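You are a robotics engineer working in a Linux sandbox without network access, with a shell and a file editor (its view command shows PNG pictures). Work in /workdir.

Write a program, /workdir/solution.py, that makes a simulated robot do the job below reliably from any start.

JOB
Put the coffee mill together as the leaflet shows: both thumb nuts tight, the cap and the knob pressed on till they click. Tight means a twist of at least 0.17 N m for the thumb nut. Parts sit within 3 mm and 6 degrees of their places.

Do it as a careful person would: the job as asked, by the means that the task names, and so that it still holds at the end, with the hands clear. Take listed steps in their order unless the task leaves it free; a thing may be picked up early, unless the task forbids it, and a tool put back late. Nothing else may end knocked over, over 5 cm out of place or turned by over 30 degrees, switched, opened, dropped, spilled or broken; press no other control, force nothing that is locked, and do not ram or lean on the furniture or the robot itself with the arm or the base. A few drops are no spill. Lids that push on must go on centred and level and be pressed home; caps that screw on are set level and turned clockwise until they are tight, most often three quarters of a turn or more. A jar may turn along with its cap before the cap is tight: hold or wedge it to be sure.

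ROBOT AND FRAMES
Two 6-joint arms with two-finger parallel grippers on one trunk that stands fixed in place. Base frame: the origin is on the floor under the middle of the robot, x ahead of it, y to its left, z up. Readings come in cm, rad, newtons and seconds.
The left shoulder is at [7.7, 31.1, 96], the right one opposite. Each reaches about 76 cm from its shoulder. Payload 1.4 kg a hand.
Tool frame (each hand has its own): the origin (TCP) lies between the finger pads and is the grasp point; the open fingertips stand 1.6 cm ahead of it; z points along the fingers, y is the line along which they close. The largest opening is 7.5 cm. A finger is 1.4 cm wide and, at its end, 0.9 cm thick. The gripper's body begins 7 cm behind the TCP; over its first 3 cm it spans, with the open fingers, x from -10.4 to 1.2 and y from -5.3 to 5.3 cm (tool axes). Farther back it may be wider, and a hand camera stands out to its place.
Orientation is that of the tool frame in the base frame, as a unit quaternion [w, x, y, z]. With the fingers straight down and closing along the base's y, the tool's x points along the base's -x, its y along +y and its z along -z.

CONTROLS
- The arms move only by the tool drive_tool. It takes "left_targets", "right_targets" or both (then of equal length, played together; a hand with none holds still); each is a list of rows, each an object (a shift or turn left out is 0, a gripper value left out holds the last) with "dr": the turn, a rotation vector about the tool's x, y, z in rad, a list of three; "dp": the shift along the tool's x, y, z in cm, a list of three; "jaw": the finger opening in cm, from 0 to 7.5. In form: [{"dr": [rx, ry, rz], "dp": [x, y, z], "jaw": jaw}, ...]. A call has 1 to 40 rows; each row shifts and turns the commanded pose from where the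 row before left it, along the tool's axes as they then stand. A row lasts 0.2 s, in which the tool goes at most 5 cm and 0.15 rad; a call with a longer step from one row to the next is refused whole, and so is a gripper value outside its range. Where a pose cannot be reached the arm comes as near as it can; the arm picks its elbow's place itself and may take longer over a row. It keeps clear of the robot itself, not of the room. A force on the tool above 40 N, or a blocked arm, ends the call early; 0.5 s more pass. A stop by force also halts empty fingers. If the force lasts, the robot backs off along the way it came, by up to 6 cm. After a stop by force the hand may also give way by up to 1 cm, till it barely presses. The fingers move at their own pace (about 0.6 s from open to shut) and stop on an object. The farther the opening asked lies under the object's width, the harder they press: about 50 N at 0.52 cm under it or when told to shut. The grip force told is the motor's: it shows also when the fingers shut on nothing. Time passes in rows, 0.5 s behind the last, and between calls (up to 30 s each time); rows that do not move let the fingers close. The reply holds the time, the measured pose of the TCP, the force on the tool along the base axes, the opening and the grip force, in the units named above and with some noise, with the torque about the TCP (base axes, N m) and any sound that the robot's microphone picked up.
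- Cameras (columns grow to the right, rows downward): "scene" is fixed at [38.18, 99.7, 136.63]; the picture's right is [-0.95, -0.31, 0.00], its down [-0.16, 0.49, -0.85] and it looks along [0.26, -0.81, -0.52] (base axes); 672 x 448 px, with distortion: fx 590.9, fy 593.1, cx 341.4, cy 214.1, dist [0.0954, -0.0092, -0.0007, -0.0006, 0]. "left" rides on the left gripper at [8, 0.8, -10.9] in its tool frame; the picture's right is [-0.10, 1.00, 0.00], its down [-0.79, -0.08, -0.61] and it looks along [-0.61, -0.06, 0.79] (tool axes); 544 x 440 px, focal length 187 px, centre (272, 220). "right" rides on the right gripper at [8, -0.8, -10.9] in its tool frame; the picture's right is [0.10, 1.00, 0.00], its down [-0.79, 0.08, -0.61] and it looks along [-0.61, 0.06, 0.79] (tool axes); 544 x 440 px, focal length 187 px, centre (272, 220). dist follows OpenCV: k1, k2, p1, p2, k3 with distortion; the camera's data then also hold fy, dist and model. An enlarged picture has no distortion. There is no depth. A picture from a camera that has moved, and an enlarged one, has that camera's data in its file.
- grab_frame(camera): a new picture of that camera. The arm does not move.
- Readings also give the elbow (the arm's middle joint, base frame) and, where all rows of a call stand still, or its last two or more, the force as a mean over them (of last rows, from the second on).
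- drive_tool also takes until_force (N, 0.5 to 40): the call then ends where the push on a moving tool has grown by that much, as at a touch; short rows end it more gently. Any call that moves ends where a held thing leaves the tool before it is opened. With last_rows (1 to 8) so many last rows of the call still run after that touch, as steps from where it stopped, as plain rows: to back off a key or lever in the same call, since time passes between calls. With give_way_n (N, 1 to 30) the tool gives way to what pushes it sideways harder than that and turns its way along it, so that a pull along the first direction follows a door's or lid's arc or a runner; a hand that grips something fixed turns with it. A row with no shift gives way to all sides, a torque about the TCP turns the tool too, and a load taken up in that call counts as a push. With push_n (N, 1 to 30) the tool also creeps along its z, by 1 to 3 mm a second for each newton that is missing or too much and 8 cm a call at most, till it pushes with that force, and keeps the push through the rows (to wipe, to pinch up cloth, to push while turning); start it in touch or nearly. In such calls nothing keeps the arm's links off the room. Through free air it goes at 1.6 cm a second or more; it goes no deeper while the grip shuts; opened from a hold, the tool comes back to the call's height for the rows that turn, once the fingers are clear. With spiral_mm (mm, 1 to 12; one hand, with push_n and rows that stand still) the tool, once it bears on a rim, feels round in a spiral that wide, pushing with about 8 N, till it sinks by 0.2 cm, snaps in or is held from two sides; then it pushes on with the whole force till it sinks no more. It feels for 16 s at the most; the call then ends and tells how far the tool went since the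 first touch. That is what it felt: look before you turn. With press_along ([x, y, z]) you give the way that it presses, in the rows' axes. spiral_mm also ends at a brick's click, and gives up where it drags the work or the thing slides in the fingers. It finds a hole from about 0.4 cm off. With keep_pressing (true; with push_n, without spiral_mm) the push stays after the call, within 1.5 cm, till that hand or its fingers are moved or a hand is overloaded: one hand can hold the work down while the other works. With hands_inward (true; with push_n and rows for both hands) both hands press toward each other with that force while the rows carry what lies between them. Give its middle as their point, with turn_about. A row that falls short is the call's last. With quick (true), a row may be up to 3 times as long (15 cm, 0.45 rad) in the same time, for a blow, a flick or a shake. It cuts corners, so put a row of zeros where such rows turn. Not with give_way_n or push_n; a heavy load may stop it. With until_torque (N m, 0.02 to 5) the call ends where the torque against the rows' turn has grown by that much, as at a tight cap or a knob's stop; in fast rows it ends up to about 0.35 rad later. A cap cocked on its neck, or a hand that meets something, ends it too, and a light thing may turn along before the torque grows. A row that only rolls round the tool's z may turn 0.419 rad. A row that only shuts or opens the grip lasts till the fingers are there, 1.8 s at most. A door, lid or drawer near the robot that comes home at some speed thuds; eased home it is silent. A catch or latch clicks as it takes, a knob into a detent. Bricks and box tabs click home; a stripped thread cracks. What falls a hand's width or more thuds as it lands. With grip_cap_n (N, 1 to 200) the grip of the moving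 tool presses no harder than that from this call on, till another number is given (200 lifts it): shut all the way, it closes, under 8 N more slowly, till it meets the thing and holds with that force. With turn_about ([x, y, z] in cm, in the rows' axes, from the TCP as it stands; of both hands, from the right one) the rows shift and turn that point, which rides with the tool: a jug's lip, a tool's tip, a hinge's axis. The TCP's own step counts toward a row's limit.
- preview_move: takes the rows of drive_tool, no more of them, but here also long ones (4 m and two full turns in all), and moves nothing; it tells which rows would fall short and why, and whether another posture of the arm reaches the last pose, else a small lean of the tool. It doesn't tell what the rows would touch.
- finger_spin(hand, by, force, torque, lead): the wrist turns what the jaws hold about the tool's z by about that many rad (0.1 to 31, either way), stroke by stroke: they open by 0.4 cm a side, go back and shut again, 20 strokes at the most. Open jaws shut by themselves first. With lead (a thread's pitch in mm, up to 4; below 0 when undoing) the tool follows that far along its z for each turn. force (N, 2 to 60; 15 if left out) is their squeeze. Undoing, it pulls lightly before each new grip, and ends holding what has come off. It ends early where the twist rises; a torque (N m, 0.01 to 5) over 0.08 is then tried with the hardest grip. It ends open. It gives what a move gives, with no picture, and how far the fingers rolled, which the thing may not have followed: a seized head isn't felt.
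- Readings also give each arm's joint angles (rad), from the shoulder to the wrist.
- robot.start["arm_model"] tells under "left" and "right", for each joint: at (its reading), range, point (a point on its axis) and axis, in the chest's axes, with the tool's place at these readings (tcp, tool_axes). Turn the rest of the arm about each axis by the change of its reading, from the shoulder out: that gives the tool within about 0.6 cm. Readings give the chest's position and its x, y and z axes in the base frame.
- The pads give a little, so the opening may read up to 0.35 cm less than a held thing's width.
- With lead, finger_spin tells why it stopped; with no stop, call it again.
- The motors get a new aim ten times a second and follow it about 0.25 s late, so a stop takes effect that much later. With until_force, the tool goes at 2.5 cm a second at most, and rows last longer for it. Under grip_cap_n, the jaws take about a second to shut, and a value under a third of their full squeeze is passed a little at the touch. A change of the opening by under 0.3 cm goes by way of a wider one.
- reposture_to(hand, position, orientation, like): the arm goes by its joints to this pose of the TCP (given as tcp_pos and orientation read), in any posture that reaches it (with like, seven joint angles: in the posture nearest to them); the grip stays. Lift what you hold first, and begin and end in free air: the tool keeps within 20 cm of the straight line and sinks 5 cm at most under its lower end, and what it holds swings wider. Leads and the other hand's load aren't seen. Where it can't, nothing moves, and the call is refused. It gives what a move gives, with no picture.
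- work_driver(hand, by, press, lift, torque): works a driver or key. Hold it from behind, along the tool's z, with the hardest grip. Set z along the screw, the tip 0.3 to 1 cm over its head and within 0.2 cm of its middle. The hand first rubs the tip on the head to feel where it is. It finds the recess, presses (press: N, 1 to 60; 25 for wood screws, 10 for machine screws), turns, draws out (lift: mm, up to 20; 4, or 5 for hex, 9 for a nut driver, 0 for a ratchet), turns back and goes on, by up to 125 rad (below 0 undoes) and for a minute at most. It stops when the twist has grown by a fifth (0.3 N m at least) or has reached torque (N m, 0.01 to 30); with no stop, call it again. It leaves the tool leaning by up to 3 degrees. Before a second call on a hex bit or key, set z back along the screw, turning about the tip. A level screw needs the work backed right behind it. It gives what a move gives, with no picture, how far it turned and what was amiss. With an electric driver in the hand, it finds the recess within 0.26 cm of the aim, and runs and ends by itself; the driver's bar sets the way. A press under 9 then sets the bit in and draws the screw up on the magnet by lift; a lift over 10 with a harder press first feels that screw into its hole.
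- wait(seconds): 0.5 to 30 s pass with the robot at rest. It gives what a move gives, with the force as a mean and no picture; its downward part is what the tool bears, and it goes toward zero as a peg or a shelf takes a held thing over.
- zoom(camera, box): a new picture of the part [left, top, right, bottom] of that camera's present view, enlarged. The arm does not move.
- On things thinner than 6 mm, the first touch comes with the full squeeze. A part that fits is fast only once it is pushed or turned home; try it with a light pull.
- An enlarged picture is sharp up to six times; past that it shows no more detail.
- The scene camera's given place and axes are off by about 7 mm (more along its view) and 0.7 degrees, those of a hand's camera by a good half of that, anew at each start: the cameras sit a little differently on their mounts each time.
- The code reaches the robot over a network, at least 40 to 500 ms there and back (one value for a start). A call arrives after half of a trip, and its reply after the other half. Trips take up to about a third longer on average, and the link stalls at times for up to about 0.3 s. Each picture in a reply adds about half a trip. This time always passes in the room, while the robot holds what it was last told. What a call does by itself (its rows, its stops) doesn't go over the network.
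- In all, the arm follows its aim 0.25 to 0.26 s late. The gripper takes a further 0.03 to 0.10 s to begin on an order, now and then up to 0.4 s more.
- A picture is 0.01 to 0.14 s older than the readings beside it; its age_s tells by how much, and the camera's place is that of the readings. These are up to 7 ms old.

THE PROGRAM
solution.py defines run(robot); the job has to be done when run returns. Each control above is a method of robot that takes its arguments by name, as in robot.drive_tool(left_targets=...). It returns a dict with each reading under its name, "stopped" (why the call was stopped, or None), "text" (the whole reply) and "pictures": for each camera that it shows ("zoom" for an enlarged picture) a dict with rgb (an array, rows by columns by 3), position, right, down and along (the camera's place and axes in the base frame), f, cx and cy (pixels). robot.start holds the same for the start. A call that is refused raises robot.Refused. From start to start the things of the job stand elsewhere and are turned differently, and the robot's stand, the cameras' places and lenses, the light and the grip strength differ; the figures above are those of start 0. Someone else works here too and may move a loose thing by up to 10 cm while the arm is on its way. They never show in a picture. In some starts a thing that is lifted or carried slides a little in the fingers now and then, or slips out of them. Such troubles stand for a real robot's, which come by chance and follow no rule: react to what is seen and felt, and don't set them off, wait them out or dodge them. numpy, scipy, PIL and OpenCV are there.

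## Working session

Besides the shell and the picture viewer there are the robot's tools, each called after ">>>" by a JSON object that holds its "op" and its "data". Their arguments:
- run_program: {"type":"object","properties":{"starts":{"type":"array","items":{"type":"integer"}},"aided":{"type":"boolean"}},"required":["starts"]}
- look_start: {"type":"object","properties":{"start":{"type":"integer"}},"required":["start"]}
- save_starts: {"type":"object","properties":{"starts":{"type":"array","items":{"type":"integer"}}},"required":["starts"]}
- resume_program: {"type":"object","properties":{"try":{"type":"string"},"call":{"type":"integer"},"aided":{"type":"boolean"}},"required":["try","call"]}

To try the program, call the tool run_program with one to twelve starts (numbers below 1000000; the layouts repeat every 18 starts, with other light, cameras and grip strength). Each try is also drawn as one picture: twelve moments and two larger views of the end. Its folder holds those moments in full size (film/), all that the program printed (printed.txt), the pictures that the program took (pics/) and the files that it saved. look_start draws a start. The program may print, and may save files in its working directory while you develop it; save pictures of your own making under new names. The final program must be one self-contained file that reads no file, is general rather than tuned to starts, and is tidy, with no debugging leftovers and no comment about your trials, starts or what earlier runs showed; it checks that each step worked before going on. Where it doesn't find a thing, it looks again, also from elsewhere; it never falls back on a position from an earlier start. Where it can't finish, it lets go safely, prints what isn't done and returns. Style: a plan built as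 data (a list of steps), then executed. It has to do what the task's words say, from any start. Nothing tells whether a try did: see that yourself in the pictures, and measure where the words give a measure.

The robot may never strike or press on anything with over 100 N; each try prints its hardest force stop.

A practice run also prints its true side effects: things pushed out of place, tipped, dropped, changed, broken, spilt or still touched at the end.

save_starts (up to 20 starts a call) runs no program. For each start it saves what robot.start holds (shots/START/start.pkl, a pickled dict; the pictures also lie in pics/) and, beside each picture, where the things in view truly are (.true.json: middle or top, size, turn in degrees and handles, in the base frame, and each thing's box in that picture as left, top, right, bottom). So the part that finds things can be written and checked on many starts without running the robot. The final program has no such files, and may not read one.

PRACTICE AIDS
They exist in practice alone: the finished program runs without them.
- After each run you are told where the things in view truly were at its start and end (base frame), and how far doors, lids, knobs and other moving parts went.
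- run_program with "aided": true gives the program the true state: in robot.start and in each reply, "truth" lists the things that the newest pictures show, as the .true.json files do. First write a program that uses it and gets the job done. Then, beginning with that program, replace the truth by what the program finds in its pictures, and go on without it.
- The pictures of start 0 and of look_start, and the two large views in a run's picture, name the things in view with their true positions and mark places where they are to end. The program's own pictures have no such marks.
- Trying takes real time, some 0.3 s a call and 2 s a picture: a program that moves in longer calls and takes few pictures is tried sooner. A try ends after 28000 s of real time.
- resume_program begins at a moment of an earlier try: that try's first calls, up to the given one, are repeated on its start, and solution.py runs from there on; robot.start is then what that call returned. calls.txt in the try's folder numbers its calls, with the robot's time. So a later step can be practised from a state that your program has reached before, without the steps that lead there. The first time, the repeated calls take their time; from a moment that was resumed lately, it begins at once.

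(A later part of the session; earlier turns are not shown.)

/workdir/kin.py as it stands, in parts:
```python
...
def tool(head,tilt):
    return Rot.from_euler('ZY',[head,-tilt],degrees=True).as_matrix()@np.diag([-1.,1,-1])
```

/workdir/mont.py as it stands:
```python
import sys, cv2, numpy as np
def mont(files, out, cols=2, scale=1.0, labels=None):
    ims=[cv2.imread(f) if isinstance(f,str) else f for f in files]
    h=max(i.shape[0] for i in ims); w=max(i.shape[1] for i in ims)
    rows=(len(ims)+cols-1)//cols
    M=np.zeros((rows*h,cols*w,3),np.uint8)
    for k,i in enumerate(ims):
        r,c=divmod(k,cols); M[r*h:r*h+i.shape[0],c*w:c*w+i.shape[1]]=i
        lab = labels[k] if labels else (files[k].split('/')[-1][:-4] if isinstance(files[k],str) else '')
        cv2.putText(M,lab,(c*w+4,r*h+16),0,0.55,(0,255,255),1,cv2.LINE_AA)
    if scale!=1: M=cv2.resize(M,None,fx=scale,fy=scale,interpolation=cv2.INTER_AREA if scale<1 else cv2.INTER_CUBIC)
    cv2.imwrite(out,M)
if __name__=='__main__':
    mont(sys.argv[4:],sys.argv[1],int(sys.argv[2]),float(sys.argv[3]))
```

View /workdir/pics/a.png

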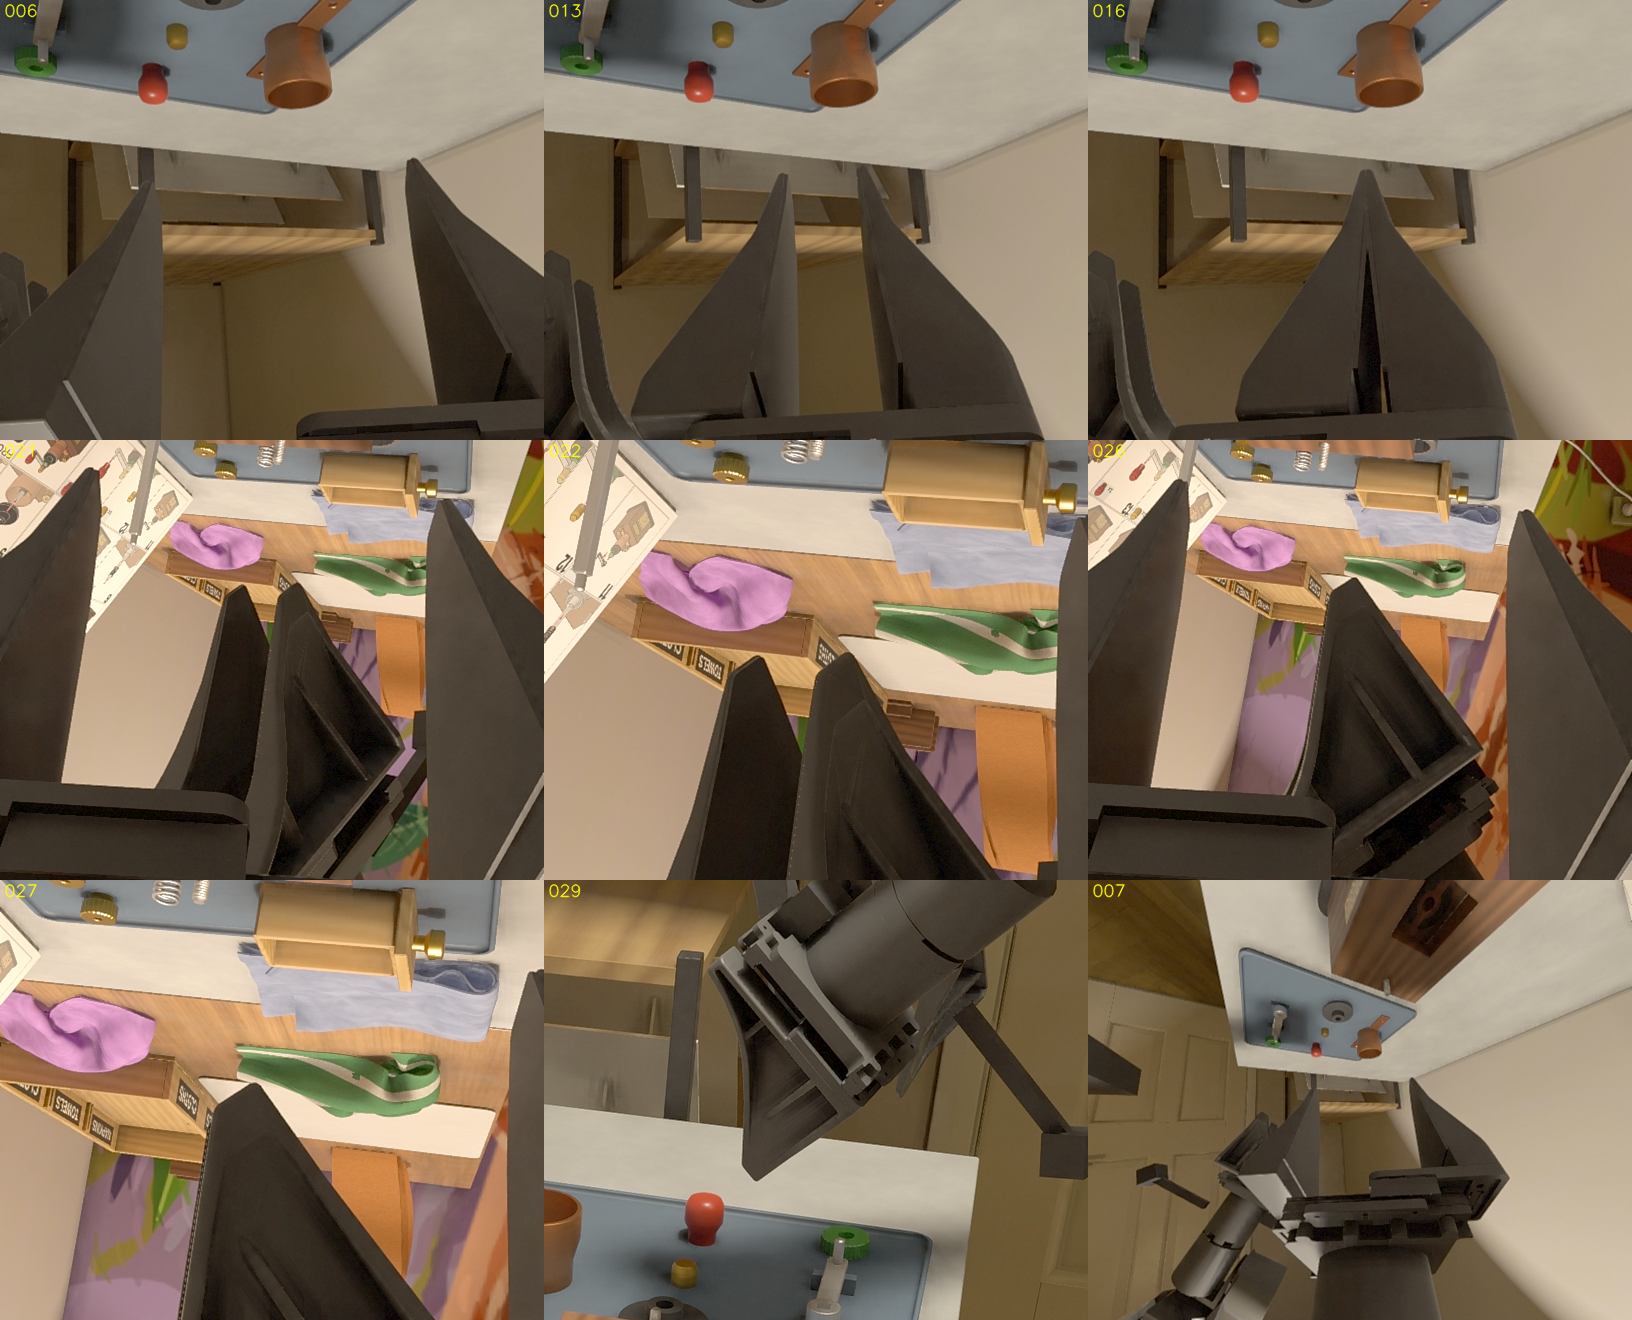

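```bash
mkdir -p /workdir/src; cd /workdir
cat > src/a_geom.py <<'EOF'
import math

import cv2
import numpy as np
from scipy.spatial import ConvexHull
from scipy.spatial.transform import Rotation

cv2.setNumThreads(1)


# ---------------------------------------------------------------- poses (cm, rad, 4 x 4 matrices)

UP = np.array([0.0, 0.0, 1.0])
DEG = math.pi / 180


def norm(v):
    return float(np.linalg.norm(v))


def unit(v):
    return np.asarray(v, float) / norm(v)


def wrap(angle, period=2 * math.pi):
    return (angle + period / 2) % period - period / 2


def rot(vector):
    return cv2.Rodrigues(np.asarray(vector, float))[0]


def rotvec(matrix):
    return Rotation.from_matrix(matrix).as_rotvec()


def pose(position=(0, 0, 0), turn=None):
    """A pose from a position and either a rotation matrix or an angle about the vertical."""
    T = np.eye(4)
    T[:3, 3] = position
    if turn is not None:
        T[:3, :3] = turn if np.ndim(turn) else rot(UP * turn)
    return T


def inv(T):
    return pose(-T[:3, :3].T @ T[:3, 3], T[:3, :3].T)


def apply(T, points):
    return np.asarray(points, float) @ T[:3, :3].T + T[:3, 3]


def from_twist(x):
    return pose(x[:3], rot(x[3:]))


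def to_twist(T):
    return np.r_[T[:3, 3], rotvec(T[:3, :3])]


def shifted(T, shift):
    return pose(T[:3, 3] + shift, T[:3, :3])


def turned(T, vector, about):
    """T turned by a rotation vector (base axes) about a point."""
    R = rot(vector)
    return pose(R @ (T[:3, 3] - about) + about, R @ T[:3, :3])


def yaw_of(T):
    return math.atan2(T[1, 0] - T[0, 1], T[0, 0] + T[1, 1])


def lean_of(T):
    return math.acos(np.clip(T[2, 2], -1, 1))


def tool_pose(position, heading, tilt):
    """Fingers leaning forward by tilt toward the heading, closing along a level line."""
    return pose(position, rot(UP * heading) @ rot([0, -tilt, 0]) @ np.diag([-1.0, 1.0, -1.0]))


def heading_of(tool):
    return math.atan2(-tool[0, 1], tool[1, 1])


# ---------------------------------------------------------------- shapes

def loft(rings):
    """A closed solid through rings of points, from the bottom ring out, up and in to the top ring."""
    rings = np.asarray(rings, float)
    m, n = rings.shape[:2]
    points = np.vstack([rings.reshape(-1, 3), rings[0].mean(0), rings[-1].mean(0)])
    i = np.arange(n)
    j = (i + 1) % n
    faces = [np.c_[j, i, np.full(n, m * n)], np.c_[i + (m - 1) * n, j + (m - 1) * n, np.full(n, m * n + 1)]]
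    for k in range(0, (m - 1) * n, n):
        faces += [np.c_[i + k, j + k, j + k + n], np.c_[i + k, j + k + n, i + k + n]]
    return points, np.vstack(faces)


def circle(radius, z, n=40):
    a = np.arange(n) * 2 * math.pi / n
    return np.c_[radius * np.cos(a), radius * np.sin(a), np.full(n, z)]


def rectangle(half_x, half_y, z, corner=0.0):
    if not corner:
        return np.array([[half_x, half_y, z], [-half_x, half_y, z], [-half_x, -half_y, z], [half_x, -half_y, z]])
    a = (np.arange(4)[:, None] + np.linspace(0, 1, 5)).ravel() * math.pi / 2
    return np.repeat(rectangle(half_x - corner, half_y - corner, z), 5, 0) + corner * np.c_[np.cos(a), np.sin(a), 0 * a]


def lathe(*profile, n=40):
    return loft([circle(r, z, n) for r, z in profile])


def block(half_x, half_y, low, high, corner=0.0, fillet=0.0):
    if not fillet:
        return loft([rectangle(half_x, half_y, z, corner) for z in (low, high)])
    arc = [(fillet * (1 - math.sin(a)), fillet * (1 - math.cos(a))) for a in np.linspace(0, math.pi / 2, 4)]
    levels = [(inset, low + rise) for inset, rise in arc] + [(inset, high - rise) for inset, rise in arc[::-1]]
    return loft([rectangle(half_x - d, half_y - d, z, max(corner - d, 0.01)) for d, z in levels])


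def placed(solid, position, turn=None):
    return apply(pose(position, turn), solid[0]), solid[1]


def hull(points):
    points = np.asarray(points, float)
    found = ConvexHull(points)
    faces = found.simplices.copy()
    a, b, c = points[faces].transpose(1, 0, 2)
    flip = (np.cross(b - a, c - a) * found.equations[:, :3]).sum(1) < 0
    faces[flip] = faces[flip, ::-1]
    return points, faces


class Shape:
    """Solids, plus closed lines drawn on them, that can tell which edges a camera sees."""

    def __init__(self, solids, lines=(), crease=40 * DEG):
        starts = np.cumsum([0] + [len(points) for points, _ in solids] + [len(line) for line in lines])
        self.points = np.vstack([points for points, _ in solids] + list(lines))
        self.faces = np.vstack([faces + start for (_, faces), start in zip(solids, starts)])
        a, b, c = self.points[self.faces].transpose(1, 0, 2)
        normals = np.cross(b - a, c - a)
        self.areas = np.linalg.norm(normals, axis=1) + 1e-12
        self.normals = normals / self.areas[:, None]
        self.levels = (self.normals * a).sum(1)
        edges = np.sort(self.faces[:, [0, 1, 1, 2, 2, 0]].reshape(-1, 2), axis=1)
        order = np.lexsort(edges.T)
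        self.edges = edges[order[::2]]
        self.sides = order.reshape(-1, 2) // 3
        self.sharp = (self.normals[self.sides[:, 0]] * self.normals[self.sides[:, 1]]).sum(1) < math.cos(crease)
        loops = [start + np.arange(len(line)) for line, start in zip(lines, starts[len(solids):])]
        self.lines = np.vstack([np.zeros((0, 2), int)] + [np.c_[loop, np.roll(loop, 1)] for loop in loops])
        self.low, self.high = self.points.min(0), self.points.max(0)
        self.middle = (self.low + self.high) / 2
        self.reach = float(np.linalg.norm(self.points - self.middle, axis=1).max())

    def edges_from(self, eye):
        front = (self.normals @ eye > self.levels)[self.sides]
        return np.vstack([self.edges[(front[:, 0] != front[:, 1]) | (self.sharp & front[:, 0])], self.lines])

    def hides(self, eye, points, slack=0.08):
        """Which of the points lie behind this shape, seen from the eye."""
        rays = points - eye
        lengths = np.linalg.norm(rays, axis=1)
        rays = rays / lengths[:, None]
        along = rays @ (self.middle - eye)
        near = np.flatnonzero(norm(self.middle - eye) ** 2 - along ** 2 < self.reach ** 2)
        hidden = np.zeros(len(points), bool)
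        front = self.normals @ eye > self.levels
        if len(near) and front.any():
            a, b, c = (self.points[self.faces[front]] - eye).transpose(1, 0, 2)
            d = rays[near]
            ray, face = np.nonzero((d @ np.cross(a, b).T <= 0) & (d @ np.cross(b, c).T <= 0) & (d @ np.cross(c, a).T <= 0))
            normals = self.normals[front][face]
            depth = (normals * a[face]).sum(1) / np.minimum((normals * d[ray]).sum(1), -1e-9)
            hidden[near[ray[(depth > 0) & (depth < lengths[near[ray]] - slack)]]] = True
        return hidden
EOF
cat > src/b_fit.py <<'EOF'


# ---------------------------------------------------------------- fitting shapes to pictures

def spread(shift, turn):
    """Information matrix for standard deviations of shift (cm) and turn (degrees) along a body's own axes."""
    return np.diag(np.r_[np.broadcast_to(shift, 3), np.broadcast_to(turn, 3) * DEG] ** -2.0)


class Body:
    """A pose in its parent's frame, or in the base frame, with an optional shape."""

    def __init__(self, name, shape=None, T=None, parent=None):
        self.name, self.shape, self.parent = name, shape, parent
        self.T = np.eye(4) if T is None else T

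    def chain(self):
        return [self] + (self.parent.chain() if self.parent else [])

    @property
    def world(self):
        return self.parent.world @ self.T if self.parent else self.T

    @property
    def place(self):
        return self.world[:3, 3]

    def attach(self, parent):
        T = self.world
        self.parent, self.T = parent, inv(parent.world) @ T if parent else T


class Picture:
    """An undistorted picture taken by a camera body, with its colour gradients."""

    def __init__(self, data, camera):
        self.camera, self.rgb, self.f = camera, data["rgb"], float(data["f"])
        self.centre = np.array([data["cx"] - 0.5, data["cy"] - 0.5])
        self.size = np.array(self.rgb.shape[1::-1])
        self.smooth = cv2.GaussianBlur(self.rgb.astype(np.float32), (0, 0), 0.8)
        self.gx = cv2.Sobel(self.smooth, -1, 1, 0, scale=1 / 8)
        self.gy = cv2.Sobel(self.smooth, -1, 0, 1, scale=1 / 8)
        self.grain = float(np.quantile(np.linalg.norm(self.gx[::3, ::3], axis=2), 0.3))
        self.maps = {}

    def pixels(self, local):
        return self.centre + self.f * local[..., :2] / np.maximum(local[..., 2:], 0.5)

    def project(self, points):
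        return self.pixels(apply(inv(self.camera.world), points))

    def inside(self, uv, margin=3):
        return ((uv > margin) & (uv < self.size - 1 - margin)).all(-1)

    @staticmethod
    def read(image, uv):
        return cv2.remap(image, uv.astype(np.float32), None, cv2.INTER_LINEAR, borderMode=cv2.BORDER_REPLICATE)

    def strength(self, rise, brightness):
        ratio = np.maximum(rise, 0) / (1.2 * self.grain + 0.25 + 0.008 * brightness)
        return ratio ** 2 / (ratio ** 2 + 2)

    def crossings(self, uv, normals, width):
        """The sharp edges along short lines through the points: their offsets and strengths."""
        steps = np.arange(-width - 3, width + 4)
        line = uv[:, None] + steps[:, None] * normals[:, None]
        side = 1.5 * normals[:, None, ::-1] * [1, -1]
        gx, gy = (sum(self.read(g, line + k * side) for k in (-1, 0, 1)) / 3 for g in (self.gx, self.gy))
        nx, ny = normals.T[:, :, None, None].astype(np.float32)
        across = np.linalg.norm(gx * nx + gy * ny, axis=2)
        along = np.linalg.norm(gy * nx - gx * ny, axis=2)[:, 3:-3]
        mid, before, after = across[:, 3:-3], across[:, 2:-4], across[:, 4:-2]
        rise = mid - np.minimum(across[:, :-6], across[:, 6:]) - 1.2 * along
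        weight = self.strength(rise, self.read(self.smooth, line[:, 3:-3]).mean(2)) * ((mid >= before) & (mid > after))
        weight *= self.inside(line[:, 3:-3], 1) * (0.4 + 0.6 * mid / (mid.max(1, keepdims=True) + 1e-6))
        offset = steps[3:-3] + np.clip(0.5 * (before - after) / np.minimum(before - 2 * mid + after, -1e-6), -0.5, 0.5)
        best = np.argsort(-weight, axis=1)[:, :5]
        return np.take_along_axis(offset, best, 1), np.take_along_axis(weight, best, 1)

    def edge_maps(self, slack):
        """For eight directions, how strong an edge lies within slack pixels of each pixel."""
        if not self.maps:
            xx, xy, yy = (self.gx ** 2).sum(2), (self.gx * self.gy).sum(2), (self.gy ** 2).sum(2)
            size = np.sqrt(xx + yy)
            rise = size - cv2.morphologyEx(size, cv2.MORPH_OPEN, np.ones((7, 7), np.uint8))
            strong = self.strength(0.7 * rise, self.smooth.mean(2))
            angle = np.arctan2(2 * xy, xx - yy)
            self.maps[0] = [(255 * strong * np.clip(4 * np.cos(angle - k * math.pi / 4) - 2.6, 0, 1)).astype(np.uint8)
                            for k in range(8)]
        if slack not in self.maps:
            disc = cv2.getStructuringElement(cv2.MORPH_ELLIPSE, (2 * slack + 1,) * 2)
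            self.maps[slack] = [cv2.blur(cv2.dilate(layer, disc), (slack | 1,) * 2) for layer in self.maps[0]]
        return np.asarray(self.maps[slack])


class Outline:
    """Points spread evenly over those edges of a body that a picture should show."""

    def __init__(self, picture, body, others=(), count=250):
        self.picture, self.body = picture, body
        shape, eye = body.shape, picture.camera.place
        view = inv(picture.camera.world) @ body.world
        edges = shape.edges_from(inv(view)[:3, 3])
        ends = apply(view, shape.points[edges])
        uv = picture.pixels(ends)
        lengths = np.linalg.norm(uv[:, 1] - uv[:, 0], axis=1) * (ends[..., 2] > 2).all(1)
        lengths *= ((uv.max(1) > 0) & (uv.min(1) < picture.size)).all(1)
        total = np.cumsum(lengths) + 1e-9
        marks = np.arange(0.5, total[-1], max(2.5, total[-1] / (4 * count)))
        which = np.searchsorted(total, marks)
        edges, share = edges[which], ((total[which] - marks) / lengths[which])[:, None]
        a, b = shape.points[edges[:, 0]], shape.points[edges[:, 1]]
        points = a + share * (b - a)
        keep = np.flatnonzero(picture.inside(picture.pixels(apply(view, points))))
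        for other in [body] + [o for o in others if o is not body]:
            if len(keep):
                back = inv(other.world)
                keep = keep[~other.shape.hides(apply(back, eye), apply(back @ body.world, points[keep]))]
        if len(keep) > count:
            keep = keep[np.linspace(0, len(keep) - 1, count).astype(int)]
        self.edges, self.share, self.points = edges[keep], share[keep], points[keep]
        self.tangents = ((b - a) / np.linalg.norm(b - a, axis=1, keepdims=True))[keep]

    def __len__(self):
        return len(self.points)

    def project(self):
        view = inv(self.picture.camera.world) @ self.body.world
        local = apply(view, self.points)
        uv = self.picture.pixels(local)
        run = self.picture.pixels(local + 0.01 * self.tangents @ view[:3, :3].T) - uv
        return local, uv, run[:, ::-1] * [1, -1] / (np.linalg.norm(run, axis=1, keepdims=True) + 1e-12)

    def search(self, width):
        local, self.uv, self.normals = self.project()
        self.scale = self.picture.f / max(float(np.median(local[:, 2])), 2.0)
        self.width = int(np.clip(width * self.scale, 3, 40))
        self.offsets, self.weights = self.picture.crossings(self.uv, self.normals, self.width)

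    def misfit(self, sigma):
        """Per point, the softly chosen distance to an edge in pixels and the trust in it."""
        self.local, uv, _ = self.project()
        gaps = self.offsets - ((uv - self.uv) * self.normals).sum(1, keepdims=True)
        likely = self.weights * np.exp(-0.5 * (gaps / sigma) ** 2)
        total = likely.sum(1)
        return (likely * gaps).sum(1) / (total + 1e-9), total / (total + 0.15)

    def pull(self):
        """How each point's pixel distance changes with its position in the base frame."""
        depth = np.maximum(self.local[:, 2:], 0.5)
        back = -(self.normals * self.local[:, :2]).sum(1, keepdims=True) / depth
        return self.picture.f / depth * np.c_[self.normals, back] @ self.picture.camera.world[:3, :3].T

    def jacobian(self, free):
        pull, points = self.pull(), apply(self.body.world, self.points)
        J = np.zeros((len(self), 6 * len(free)))
        for k, body in enumerate(free):
            sign = (body in self.body.chain()) - (body in self.picture.camera.chain())
            if sign:
                T = body.world
                J[:, 6 * k:6 * k + 6] = sign * np.c_[pull @ T[:3, :3], np.cross(points - T[:3, 3], pull) @ T[:3, :3]]
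        return J

    def scores(self, shifts, slack):
        """Edge support for the body under each shift (base frame), with slack in cm."""
        local, _, normals = self.project()
        picture = self.picture
        maps = picture.edge_maps(int(np.clip(round(slack * picture.f / np.median(local[:, 2])), 1, 12)))
        layer = np.round(np.arctan2(normals[:, 1], normals[:, 0]) * 8 / math.pi).astype(int) % 8
        moves = (shifts @ picture.camera.world[:3, :3]).astype(np.float32)
        uv = picture.pixels(local.astype(np.float32) + moves[:, None])
        u, v = np.clip(uv + 0.5, 0, picture.size - 1).astype(int).transpose(2, 0, 1)
        return (maps[layer, v, u] * picture.inside(uv, 1)).mean(1) / 255


class Fit:
    """Moves the free bodies until the edges of the seen ones match the pictures.

    views: (picture, body) pairs; priors: body -> (expected pose, information matrix);
    width: how far the edges may be off at first, in cm.
    """

    def __init__(self, views, priors, others=(), width=0.3):
        self.free = list(priors)
        self.covariance = np.linalg.inv(self.prior(priors)[0])
        for band in [w for w in (width, width / 3) if w > 0.1] + [0.06]:
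            self.outlines = [o for o in (Outline(picture, body, others) for picture, body in views) if len(o) > 5]
            for outline in self.outlines:
                outline.search(band)
            for share in (0.5, 0.5, 0.35, 0.25, 0.18, 0.12):
                self.step(priors, share)
        self.support = {}
        for outline in self.outlines:
            trust = outline.misfit(self.noise(outline) + 0.3)[1]
            self.support.setdefault(outline.body, []).append(trust)

    @staticmethod
    def noise(outline):
        return math.hypot(0.5, 0.012 * outline.scale)

    def prior(self, priors):
        H, g = np.zeros((6 * len(self.free),) * 2), np.zeros(6 * len(self.free))
        for k, body in enumerate(self.free):
            expected, information = priors[body]
            part = slice(6 * k, 6 * k + 6)
            H[part, part], g[part] = information, information @ to_twist(inv(body.T) @ expected)
        return H, g

    def step(self, priors, share):
        H, g = self.prior(priors)
        for outline in self.outlines:
            sigma = max(share * outline.width, self.noise(outline))
            gaps, trust = outline.misfit(sigma)
            J = outline.jacobian(self.free)
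            weights = trust / sigma ** 2 * min(0.5, 40 / len(outline))
            H += J.T @ (J * weights[:, None])
            g += J.T @ (gaps * weights)
        self.covariance = np.linalg.inv(H)
        for body, change in zip(self.free, (self.covariance @ g).reshape(-1, 6)):
            body.T = body.T @ from_twist(change)

    def match(self, body):
        """The share of the body's visible edges that were found, from 0 to about 0.85."""
        trust = np.concatenate(self.support.get(body, [[]]))
        return float(trust.mean()) if len(trust) > 15 else 0.0

    def information(self, body):
        k = 6 * self.free.index(body)
        return np.linalg.inv(self.covariance[k:k + 6, k:k + 6])
EOF
cat > devlib.py <<'EOF'
import glob, json, pickle, os, sys
exec(open('/workdir/src/a_geom.py').read()); exec(open('/workdir/src/b_fit.py').read())
from mont import mont
np.set_printoptions(precision=2,suppress=True,linewidth=200)
TRUTH=pickle.load(open('/workdir/truth0.pkl','rb'))
def loadpic(f,cam=None):
    d=json.load(open(f[:-4]+'.json')); d['rgb']=cv2.imread(f)[:,:,::-1].copy()
    R=Rotation.from_matrix(np.array([d['right'],d['down'],d['along']]).T).as_matrix()
    T=pose(d['position'],R)
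    p=Picture(d,cam or Body('cam',None,T)); p.T0=T; p.file=f
    return p
def draw(pic,bodies,others=(),scale=2,gamma=0.6,flip=True,count=500):
    im=(255*(pic.rgb[:,:,::-1]/255.)**gamma).astype(np.uint8)
    im=cv2.resize(im,None,fx=scale,fy=scale,interpolation=cv2.INTER_CUBIC)
    for b in bodies:
        o=Outline(pic,b,list(others)+list(bodies),count)
        if len(o)<2: continue
        o.search(0.06); g,t=o.misfit(Fit.noise(o)+0.3)
        for (u,v),tt in zip(o.uv,t):
            cv2.circle(im,(int(((u+.5)*scale-.5)*16),int(((v+.5)*scale-.5)*16)),14,(0,255,0) if tt>0.5 else (255,0,255),-1,cv2.LINE_AA,4)
    return im[::-1,::-1].copy() if flip else im
EOF
cat > shapes0.py <<'EOF'
from devlib import *
P=dict(mx=7.5,my=5.5,mh=9.4,bh=0.8,bc=1.2,bf=0.2,px=2.3,sx=6.0,sr=0.3,ox=2.9,o0=1.2,o1=5.0,lx=3.2,l0=6.2,l1=8.2,
  t1x=13,t1y=16,t2x=13,t2y=15,th=0.8,tc=1.5,tf=0.2)
def front(hx,z0,z1,y): return np.array([[hx,y,z0],[-hx,y,z0],[-hx,y,z1],[hx,y,z1]])
def mill(p):
    stud=lathe((p['sr'],p['mh']),(p['sr'],11.1),(p['sr']-.08,11.2),n=16)
    return Shape([block(8.5,6.5,0,p['bh'],p['bc'],p['bf']),block(p['mx'],p['my'],p['bh'],p['mh']),placed(stud,(p['sx'],0,0)),placed(stud,(-p['sx'],0,0))],
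       [rectangle(p['px'],p['px'],p['mh']),front(p['ox'],p['o0'],p['o1'],-p['my']),front(p['lx'],p['l0'],p['l1'],-p['my']-.02)])
def tray1(p): return Shape([block(p['t1x'],p['t1y'],0,p['th'],p['tc'],p['tf'])])
def tray2(p): return Shape([block(p['t2x'],p['t2y'],0,p['th'],p['tc'],p['tf'])])
def truth_pose(i,name,k=0):
    t=[t for t in TRUTH[i] if t['name']==name][k]
    return pose([t['centre'][0],t['centre'][1],t['foot_top_z'][0]],t['yaw']*DEG)
EOF
python - <<'EOF'
from shapes0 import *
print([t for t in TRUTH[5] if 'tray' in t['name']])
m=Body('mill',mill(P),truth_pose(0,'coffee mill')); t1=Body('t1',tray1(P),truth_pose(0,'burr tray')); t2=Body('t2',tray2(P),pose([53.6,-18.2,74],-91*DEG))
ims=[]
for f in ['runs/002_start0/pics/011_zoom.png','runs/004_start0/pics/062_zoom.png','runs/003_start0/pics/007_left.png','runs/004_start0/pics/069_zoom.png']:
    p=loadpic(f); ims.append(draw(p,[m,t1,t2],scale=1.5,flip='002' not in f))
mont(ims,'pics/a.png',2)
EOF
```

```text
[{'name': 'crank tray', 'centre': [48.1, -14.5, 74.9], 'size': [26.0, 32.0, 1.8], 'yaw': -88.0, 'tilt': 0, 'foot_top_z': [74.0, 75.8], 'box': [199, 145, 335, 262]}]
```

View /workdir/pics/a.png

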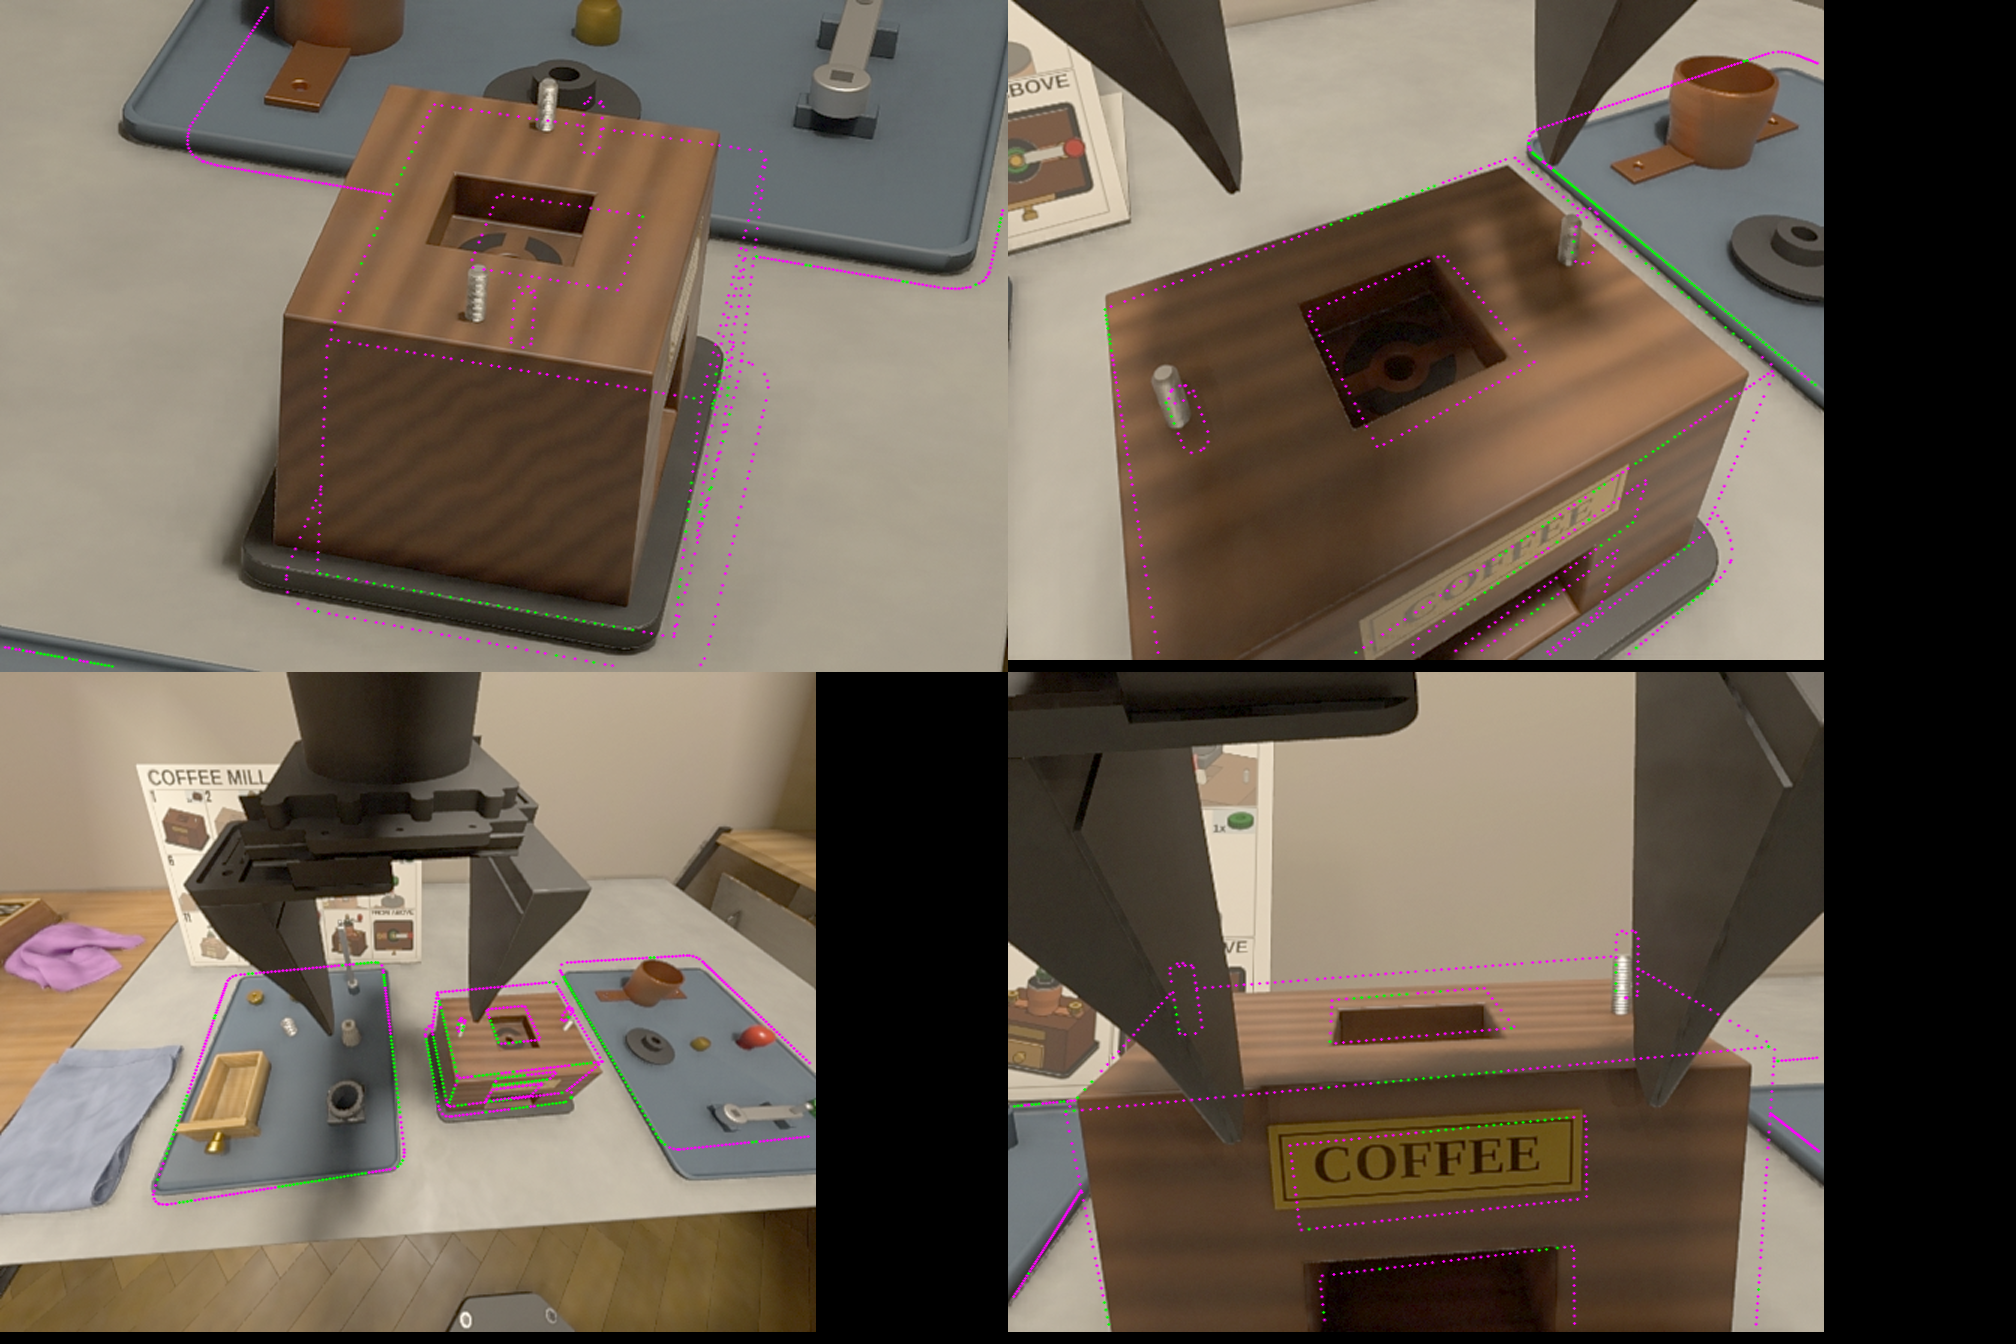

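```bash
cd /workdir; cat >> devlib.py <<'EOF'
def grid(r,step,dims=3):
    a=np.arange(-r,r+1e-9,step); return np.stack(np.meshgrid(*[a]*dims),-1).reshape(-1,dims)
def coarse(pics,bodies,others=(),r=1.8,step=0.2):
    G=grid(r,step); s=0
    for p in pics:
        for b in bodies:
            o=Outline(p,b,list(bodies)+list(others),120)
            if len(o)>10: s=s+o.scores(G,step*0.7)*len(o)
    if np.ndim(s): pics[0].camera.T=shifted(pics[0].camera.T,-G[np.argmax(s-np.linalg.norm(G,axis=1))])
def bundle(P,names,builders,views,priors,others=(),bands=(0.4,0.2,0.1,0.06,0.06),psig=0.5,count=400):
    """builders: body->fn(P); views: (picture, body[, occluders])"""
    free=list(priors); n=6*len(free); P0=dict(P)
    for band in bands:
        for b,fn in builders.items(): b.shape=fn(P)
        outs=[Outline(v[0],v[1],v[2] if len(v)>2 else others,count) for v in views]; outs=[o for o in outs if len(o)>5]
        for o in outs: o.search(band)
        cache={}
        for b,fn in builders.items():
            if fn not in cache: cache[fn]=np.array([(fn({**P,k:P[k]+1e-3}).points-b.shape.points)/1e-3 for k in names])
        for o in outs:
            if o.body in builders:
                d=cache[builders[o.body]]; o.dP=d[:,o.edges[:,0]]*(1-o.share)+d[:,o.edges[:,1]]*o.share
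            else: o.dP=np.zeros((len(names),len(o),3))
        for share in (0.5,0.5,0.35,0.25,0.18,0.12):
            H=np.zeros((n+len(names),)*2); g=np.zeros(len(H))
            for k,b in enumerate(free):
                e,I=priors[b]; s=slice(6*k,6*k+6); H[s,s]=I; g[s]=I@to_twist(inv(b.T)@e)
            for k,nm in enumerate(names): H[n+k,n+k]=psig**-2; g[n+k]=(P0[nm]-P[nm])*psig**-2
            for o in outs:
                sigma=max(share*o.width,Fit.noise(o)); gaps,trust=o.misfit(sigma)
                J=np.c_[o.jacobian(free),np.einsum('knd,nd->nk',o.dP,o.pull()@o.body.world[:3,:3])]
                w=trust/sigma**2*0.3
                H+=J.T@(J*w[:,None]); g+=J.T@(gaps*w)
            C=np.linalg.inv(H); x=C@g
            for k,b in enumerate(free): b.T=b.T@from_twist(x[6*k:6*k+6])
            for k,nm in enumerate(names): P[nm]+=x[n+k]
            for o in outs: o.points=o.points+np.einsum('knd,k->nd',o.dP,x[n:])
    for b,fn in builders.items(): b.shape=fn(P)
    print(', '.join(f'{nm}={P[nm]:.3f}({np.sqrt(C[n+k,n+k])*1000:.0f})' for k,nm in enumerate(names)))
    return outs
def groups(run):
    """pictures of a run grouped by camera pose"""
    out=[]
    for f in sorted(glob.glob(f'/workdir/runs/{run}/pics/*.png')):
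        p=loadpic(f)
        if out and np.abs(out[-1][0].T0-p.T0).max()<0.04: p.camera=out[-1][0].camera; out[-1].append(p)
        else: out.append([p])
    return out
EOF
cat >> shapes0.py <<'EOF'
def mount0(side):
    s=1 if side=='left' else -1
    return pose([8,.8*s,-10.9],Rotation.from_matrix(np.array([[-.1*s,1,0],[-.79,-.08*s,-.61],[-.61,-.06*s,.79]]).T).as_matrix())
def rough_hand(jaw=7.5):
    f=lambda s:hull([[x,s*(jaw/2+y),z] for x,y,z in [(.5,-.2,1.9),(-.6,-.2,1.9),(.5,.5,1.9),(-.6,.5,1.9),(1.5,-.2,-7),(1.5,4.2,-7),(-7,4.2,-7),(-7,-.2,-7)]])
    return Shape([f(1),f(-1),placed(block(5.8,6,-10.2,-6.8),(-4.6,0,0))])
EOF
cat > m1.py <<'EOF'
from shapes0 import *
import time
P['t2y']=16
bod=[];views=[];pri={};B={};show=[]
RH=rough_hand()
for run,i in (('004_start0',0),('004_start5',5),('002_start0',0),('003_start0',0)):
    if not any(b.name==f'mill{i}' for b in B):
        m=Body(f'mill{i}',mill(P),truth_pose(i,'coffee mill'))
        t1=Body(f't1{i}',tray1(P),truth_pose(0,'burr tray') if i==0 else pose([48.3,35.4,74],-90*DEG))
        t2=Body(f't2{i}',tray1(P),pose([53.6,-18.2,74],-91*DEG) if i==0 else truth_pose(5,'crank tray'))
        B[m]=mill;B[t1]=tray1;B[t2]=tray1
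        for b in (m,t1,t2): pri[b]=(b.T.copy(),spread([.03,.03,.001],[.001,.001,.3]))
    m,t1,t2=[[b for b in B if b.name==n+str(i)][0] for n in ('mill','t1','t2')]
    for g in groups(run):
        hand=g[0].size[0]==544
        g=[p for p in g if 'scene' not in p.file]
        if not g or '000_' in g[0].file: continue
        cam=g[0].camera; oth=[m,t1,t2]
        if hand: oth.append(Body('hand',RH,inv(mount0('right' if 'right' in g[0].file else 'left')),cam))
        if hand and len(Outline(g[0],m,oth))<100: continue
        pr=(g[0].T0,spread(1,3 if hand else 1))
        coarse(g[:1] if hand else g,[m,t1,t2],oth,r=2.4,step=.3)
        f=Fit([(p,b) for p in g[:1 if hand else 20] for b in (m,t1,t2)],{cam:pr},oth,width=.8)
        f=Fit([(p,b) for p in g for b in (m,t1,t2)],{cam:pr},oth,width=.4)
        print(g[0].file[-24:],round(f.match(m),2),round(f.match(t1),2),round(f.match(t2),2),(cam.T-g[0].T0)[:3,3],rotvec(cam.T[:3,:3]@g[0].T0[:3,:3].T)/DEG)
        pri[cam]=pr; views+=[(p,b,oth) for p in g for b in (m,t1,t2)]; show+=[(p,[m,t1,t2],oth) for p in g]
names='mx my mh bh bc bf px sx sr ox o0 o1 lx l0 l1 t1x t1y th tc tf'.split()
bundle(P,names,B,views,pri)
bundle(P,names,B,views,pri,bands=(.15,.06,.06))
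pickle.dump(P,open('P1.pkl','wb'))
sel=[s for s in show if any(k in s[0].file for k in ('002_start0/pics/011','004_start0/pics/062','004_start0/pics/069','004_start0/pics/068'))]
mont([draw(p,b,o,1.5,flip='002_s' not in p.file) for p,b,o in sel],'pics/a.png',2)
EOF
time python m1.py
```

```text
start0/pics/006_left.png 0.59 0.8 0.0 [-0.67  0.79 -0.05] [-1.86 -2.1   2.5 ]
start0/pics/011_left.png 0.7 0.74 0.0 [-1.1  -0.3   0.24] [-0.28 -1.1   2.29]
start0/pics/029_left.png 0.77 0.61 0.0 [ 0.5  -0.39  0.29] [-1.43  0.31 -0.33]
start0/pics/035_left.png 0.61 0.85 0.0 [-0.97 -0.3  -0.03] [-1.04 -1.94  2.55]
start0/pics/040_left.png 0.53 0.66 0.0 [-0.79 -0.36  0.22] [-1.03 -1.3   1.7 ]
start0/pics/046_left.png 0.72 0.82 0.0 [-0.93 -0.49 -0.18] [-0.23 -2.39  2.55]
start0/pics/052_left.png 0.63 0.81 0.0 [-0.74 -1.61 -0.15] [-0.4  -1.58  3.53]
start0/pics/061_left.png 0.71 0.84 0.74 [-1.31 -0.55 -0.14] [-0.85 -1.82  2.57]
start0/pics/068_left.png 0.39 0.64 0.47 [-0.92 -0.56 -0.4 ] [-1.11 -1.17  1.54]
start0/pics/073_left.png 0.72 0.84 0.73 [-1.16 -0.61 -0.16] [-0.77 -1.31  2.28]
tart0/pics/082_right.png 0.21 0.17 0.53 [-0.56 -0.9   0.49] [-0.54 -1.16  2.67]
tart0/pics/087_right.png 0.22 0.41 0.6 [-0.36 -3.04 -0.72] [0.8  0.02 2.63]
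tart0/pics/093_right.png 0.33 0.0 0.51 [-0.97 -1.54 -1.  ] [ 1.01 -1.91  3.53]
tart0/pics/099_right.png 0.42 0.0 0.6 [-0.41 -0.29  0.47] [-1.83  1.03  4.4 ]
tart0/pics/105_right.png 0.79 0.56 0.78 [-0.9  -0.18  0.32] [-5.43  0.85  2.56]
tart0/pics/110_right.png 0.52 0.0 0.63 [-0.87 -0.36 -0.36] [-4.18 -0.34  2.03]
tart0/pics/116_right.png 0.68 0.0 0.72 [ 0.95 -0.02 -2.  ] [-1.17  0.12  3.54]
tart0/pics/122_right.png 0.3 0.0 0.68 [ 0.24 -2.07  1.51] [0.2  0.94 4.44]
start5/pics/006_left.png 0.65 0.86 0.0 [-0.02 -0.02 -0.56] [-0.02 -0.02  0.76]
start5/pics/011_left.png 0.65 0.69 0.78 [-0.14 -0.4  -0.08] [ 0.51 -0.18  0.84]
start5/pics/023_left.png 0.8 0.82 0.0 [ 0.33 -0.63  0.09] [0.2  1.36 1.74]
start5/pics/029_left.png 0.63 0.81 0.0 [ 0.2  -0.15 -0.13] [0.3  0.67 0.97]
start5/pics/035_left.png 0.68 0.84 0.0 [ 0.13  0.03 -0.2 ] [0.54 0.41 0.73]
start5/pics/041_left.png 0.65 0.64 0.75 [0.29 0.18 0.01] [0.37 0.8  0.65]
start5/pics/046_left.png 0.68 0.83 0.67 [ 0.06 -0.06 -0.41] [ 0.73 -0.15  0.44]
start5/pics/052_left.png 0.59 0.81 0.0 [ 0.08 -0.24 -0.1 ] [0.43 0.95 0.93]
start5/pics/062_left.png 0.7 0.83 0.7 [ 0.05 -0.24 -0.19] [1.38 0.04 1.11]
start5/pics/069_left.png 0.67 0.8 0.68 [ 0.12  0.09 -0.29] [ 0.81 -0.03  0.9 ]
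tart5/pics/083_right.png 0.59 0.49 0.69 [ 0.11 -0.06  0.38] [ 0.05  1.31 -1.04]
tart5/pics/089_right.png 0.64 0.82 0.78 [0.11 0.01 1.01] [ 1.49  2.38 -0.84]
tart5/pics/095_right.png 0.33 0.0 0.68 [ 0.33 -0.21 -0.21] [ 1.94  0.89 -0.51]
tart5/pics/101_right.png 0.75 0.0 0.83 [-0.22 -0.47  0.28] [ 1.86  1.11 -1.32]
tart5/pics/107_right.png 0.61 0.47 0.73 [ 0.37 -0.03  0.47] [ 0.23  1.49 -0.64]
tart5/pics/112_right.png 0.71 0.84 0.84 [ 0.24 -0.73  0.28] [ 1.03  1.82 -0.67]
tart5/pics/118_right.png 0.74 0.85 0.84 [ 0.17 -0.41  0.32] [ 0.45  1.35 -1.64]
tart5/pics/124_right.png 0.68 0.0 0.44 [ 0.29 -0.14  0.36] [ 1.31  2.38 -0.77]
tart5/pics/131_right.png 0.73 0.0 0.62 [ 0.46 -0.67  0.18] [ 1.92  1.85 -0.47]
start0/pics/001_zoom.png 0.67 0.77 0.74 [-0.57  0.15 -0.81] [-0.19  0.25 -0.43]
start0/pics/007_left.png 0.74 0.86 0.8 [-1.04 -0.66 -0.2 ] [-0.12 -2.38  2.7 ]
start0/pics/074_left.png 0.76 0.86 0.8 [-1.02 -0.72 -0.21] [-0.04 -2.33  2.7 ]
start0/pics/077_left.png 0.75 0.82 0.81 [-0.99 -0.73 -0.3 ] [-0.06 -2.28  2.78]
start0/pics/081_left.png 0.79 0.86 0.71 [-0.95 -0.48 -0.18] [ 0.39 -2.29  2.42]
tart0/pics/083_right.png 0.18 0.19 0.51 [-0.79 -2.4   1.03] [ 0.69 -0.17  1.83]
mx=7.480(4), my=5.491(3), mh=9.442(6), bh=1.013(7), bc=1.199(17), bf=0.127(14), px=2.268(2), sx=5.958(5), sr=0.230(3), ox=3.005(5), o0=1.287(11), o1=5.093(7), lx=3.529(5), l0=6.485(7), l1=8.527(7), t1x=12.973(7), t1y=16.015(8), th=0.925(10), tc=1.364(11), tf=0.109(13)
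mx=7.480(4), my=5.492(3), mh=9.445(6), bh=1.017(7), bc=1.199(17), bf=0.133(14), px=2.268(2), sx=5.953(5), sr=0.232(3), ox=3.005(5), o0=1.290(11), o1=5.097(7), lx=3.529(5), l0=6.489(7), l1=8.531(7), t1x=12.973(7), t1y=16.016(8), th=0.932(10), tc=1.362(11), tf=0.114(13)
real	0m57.162s
user	1m23.270s
sys	0m3.549s
```

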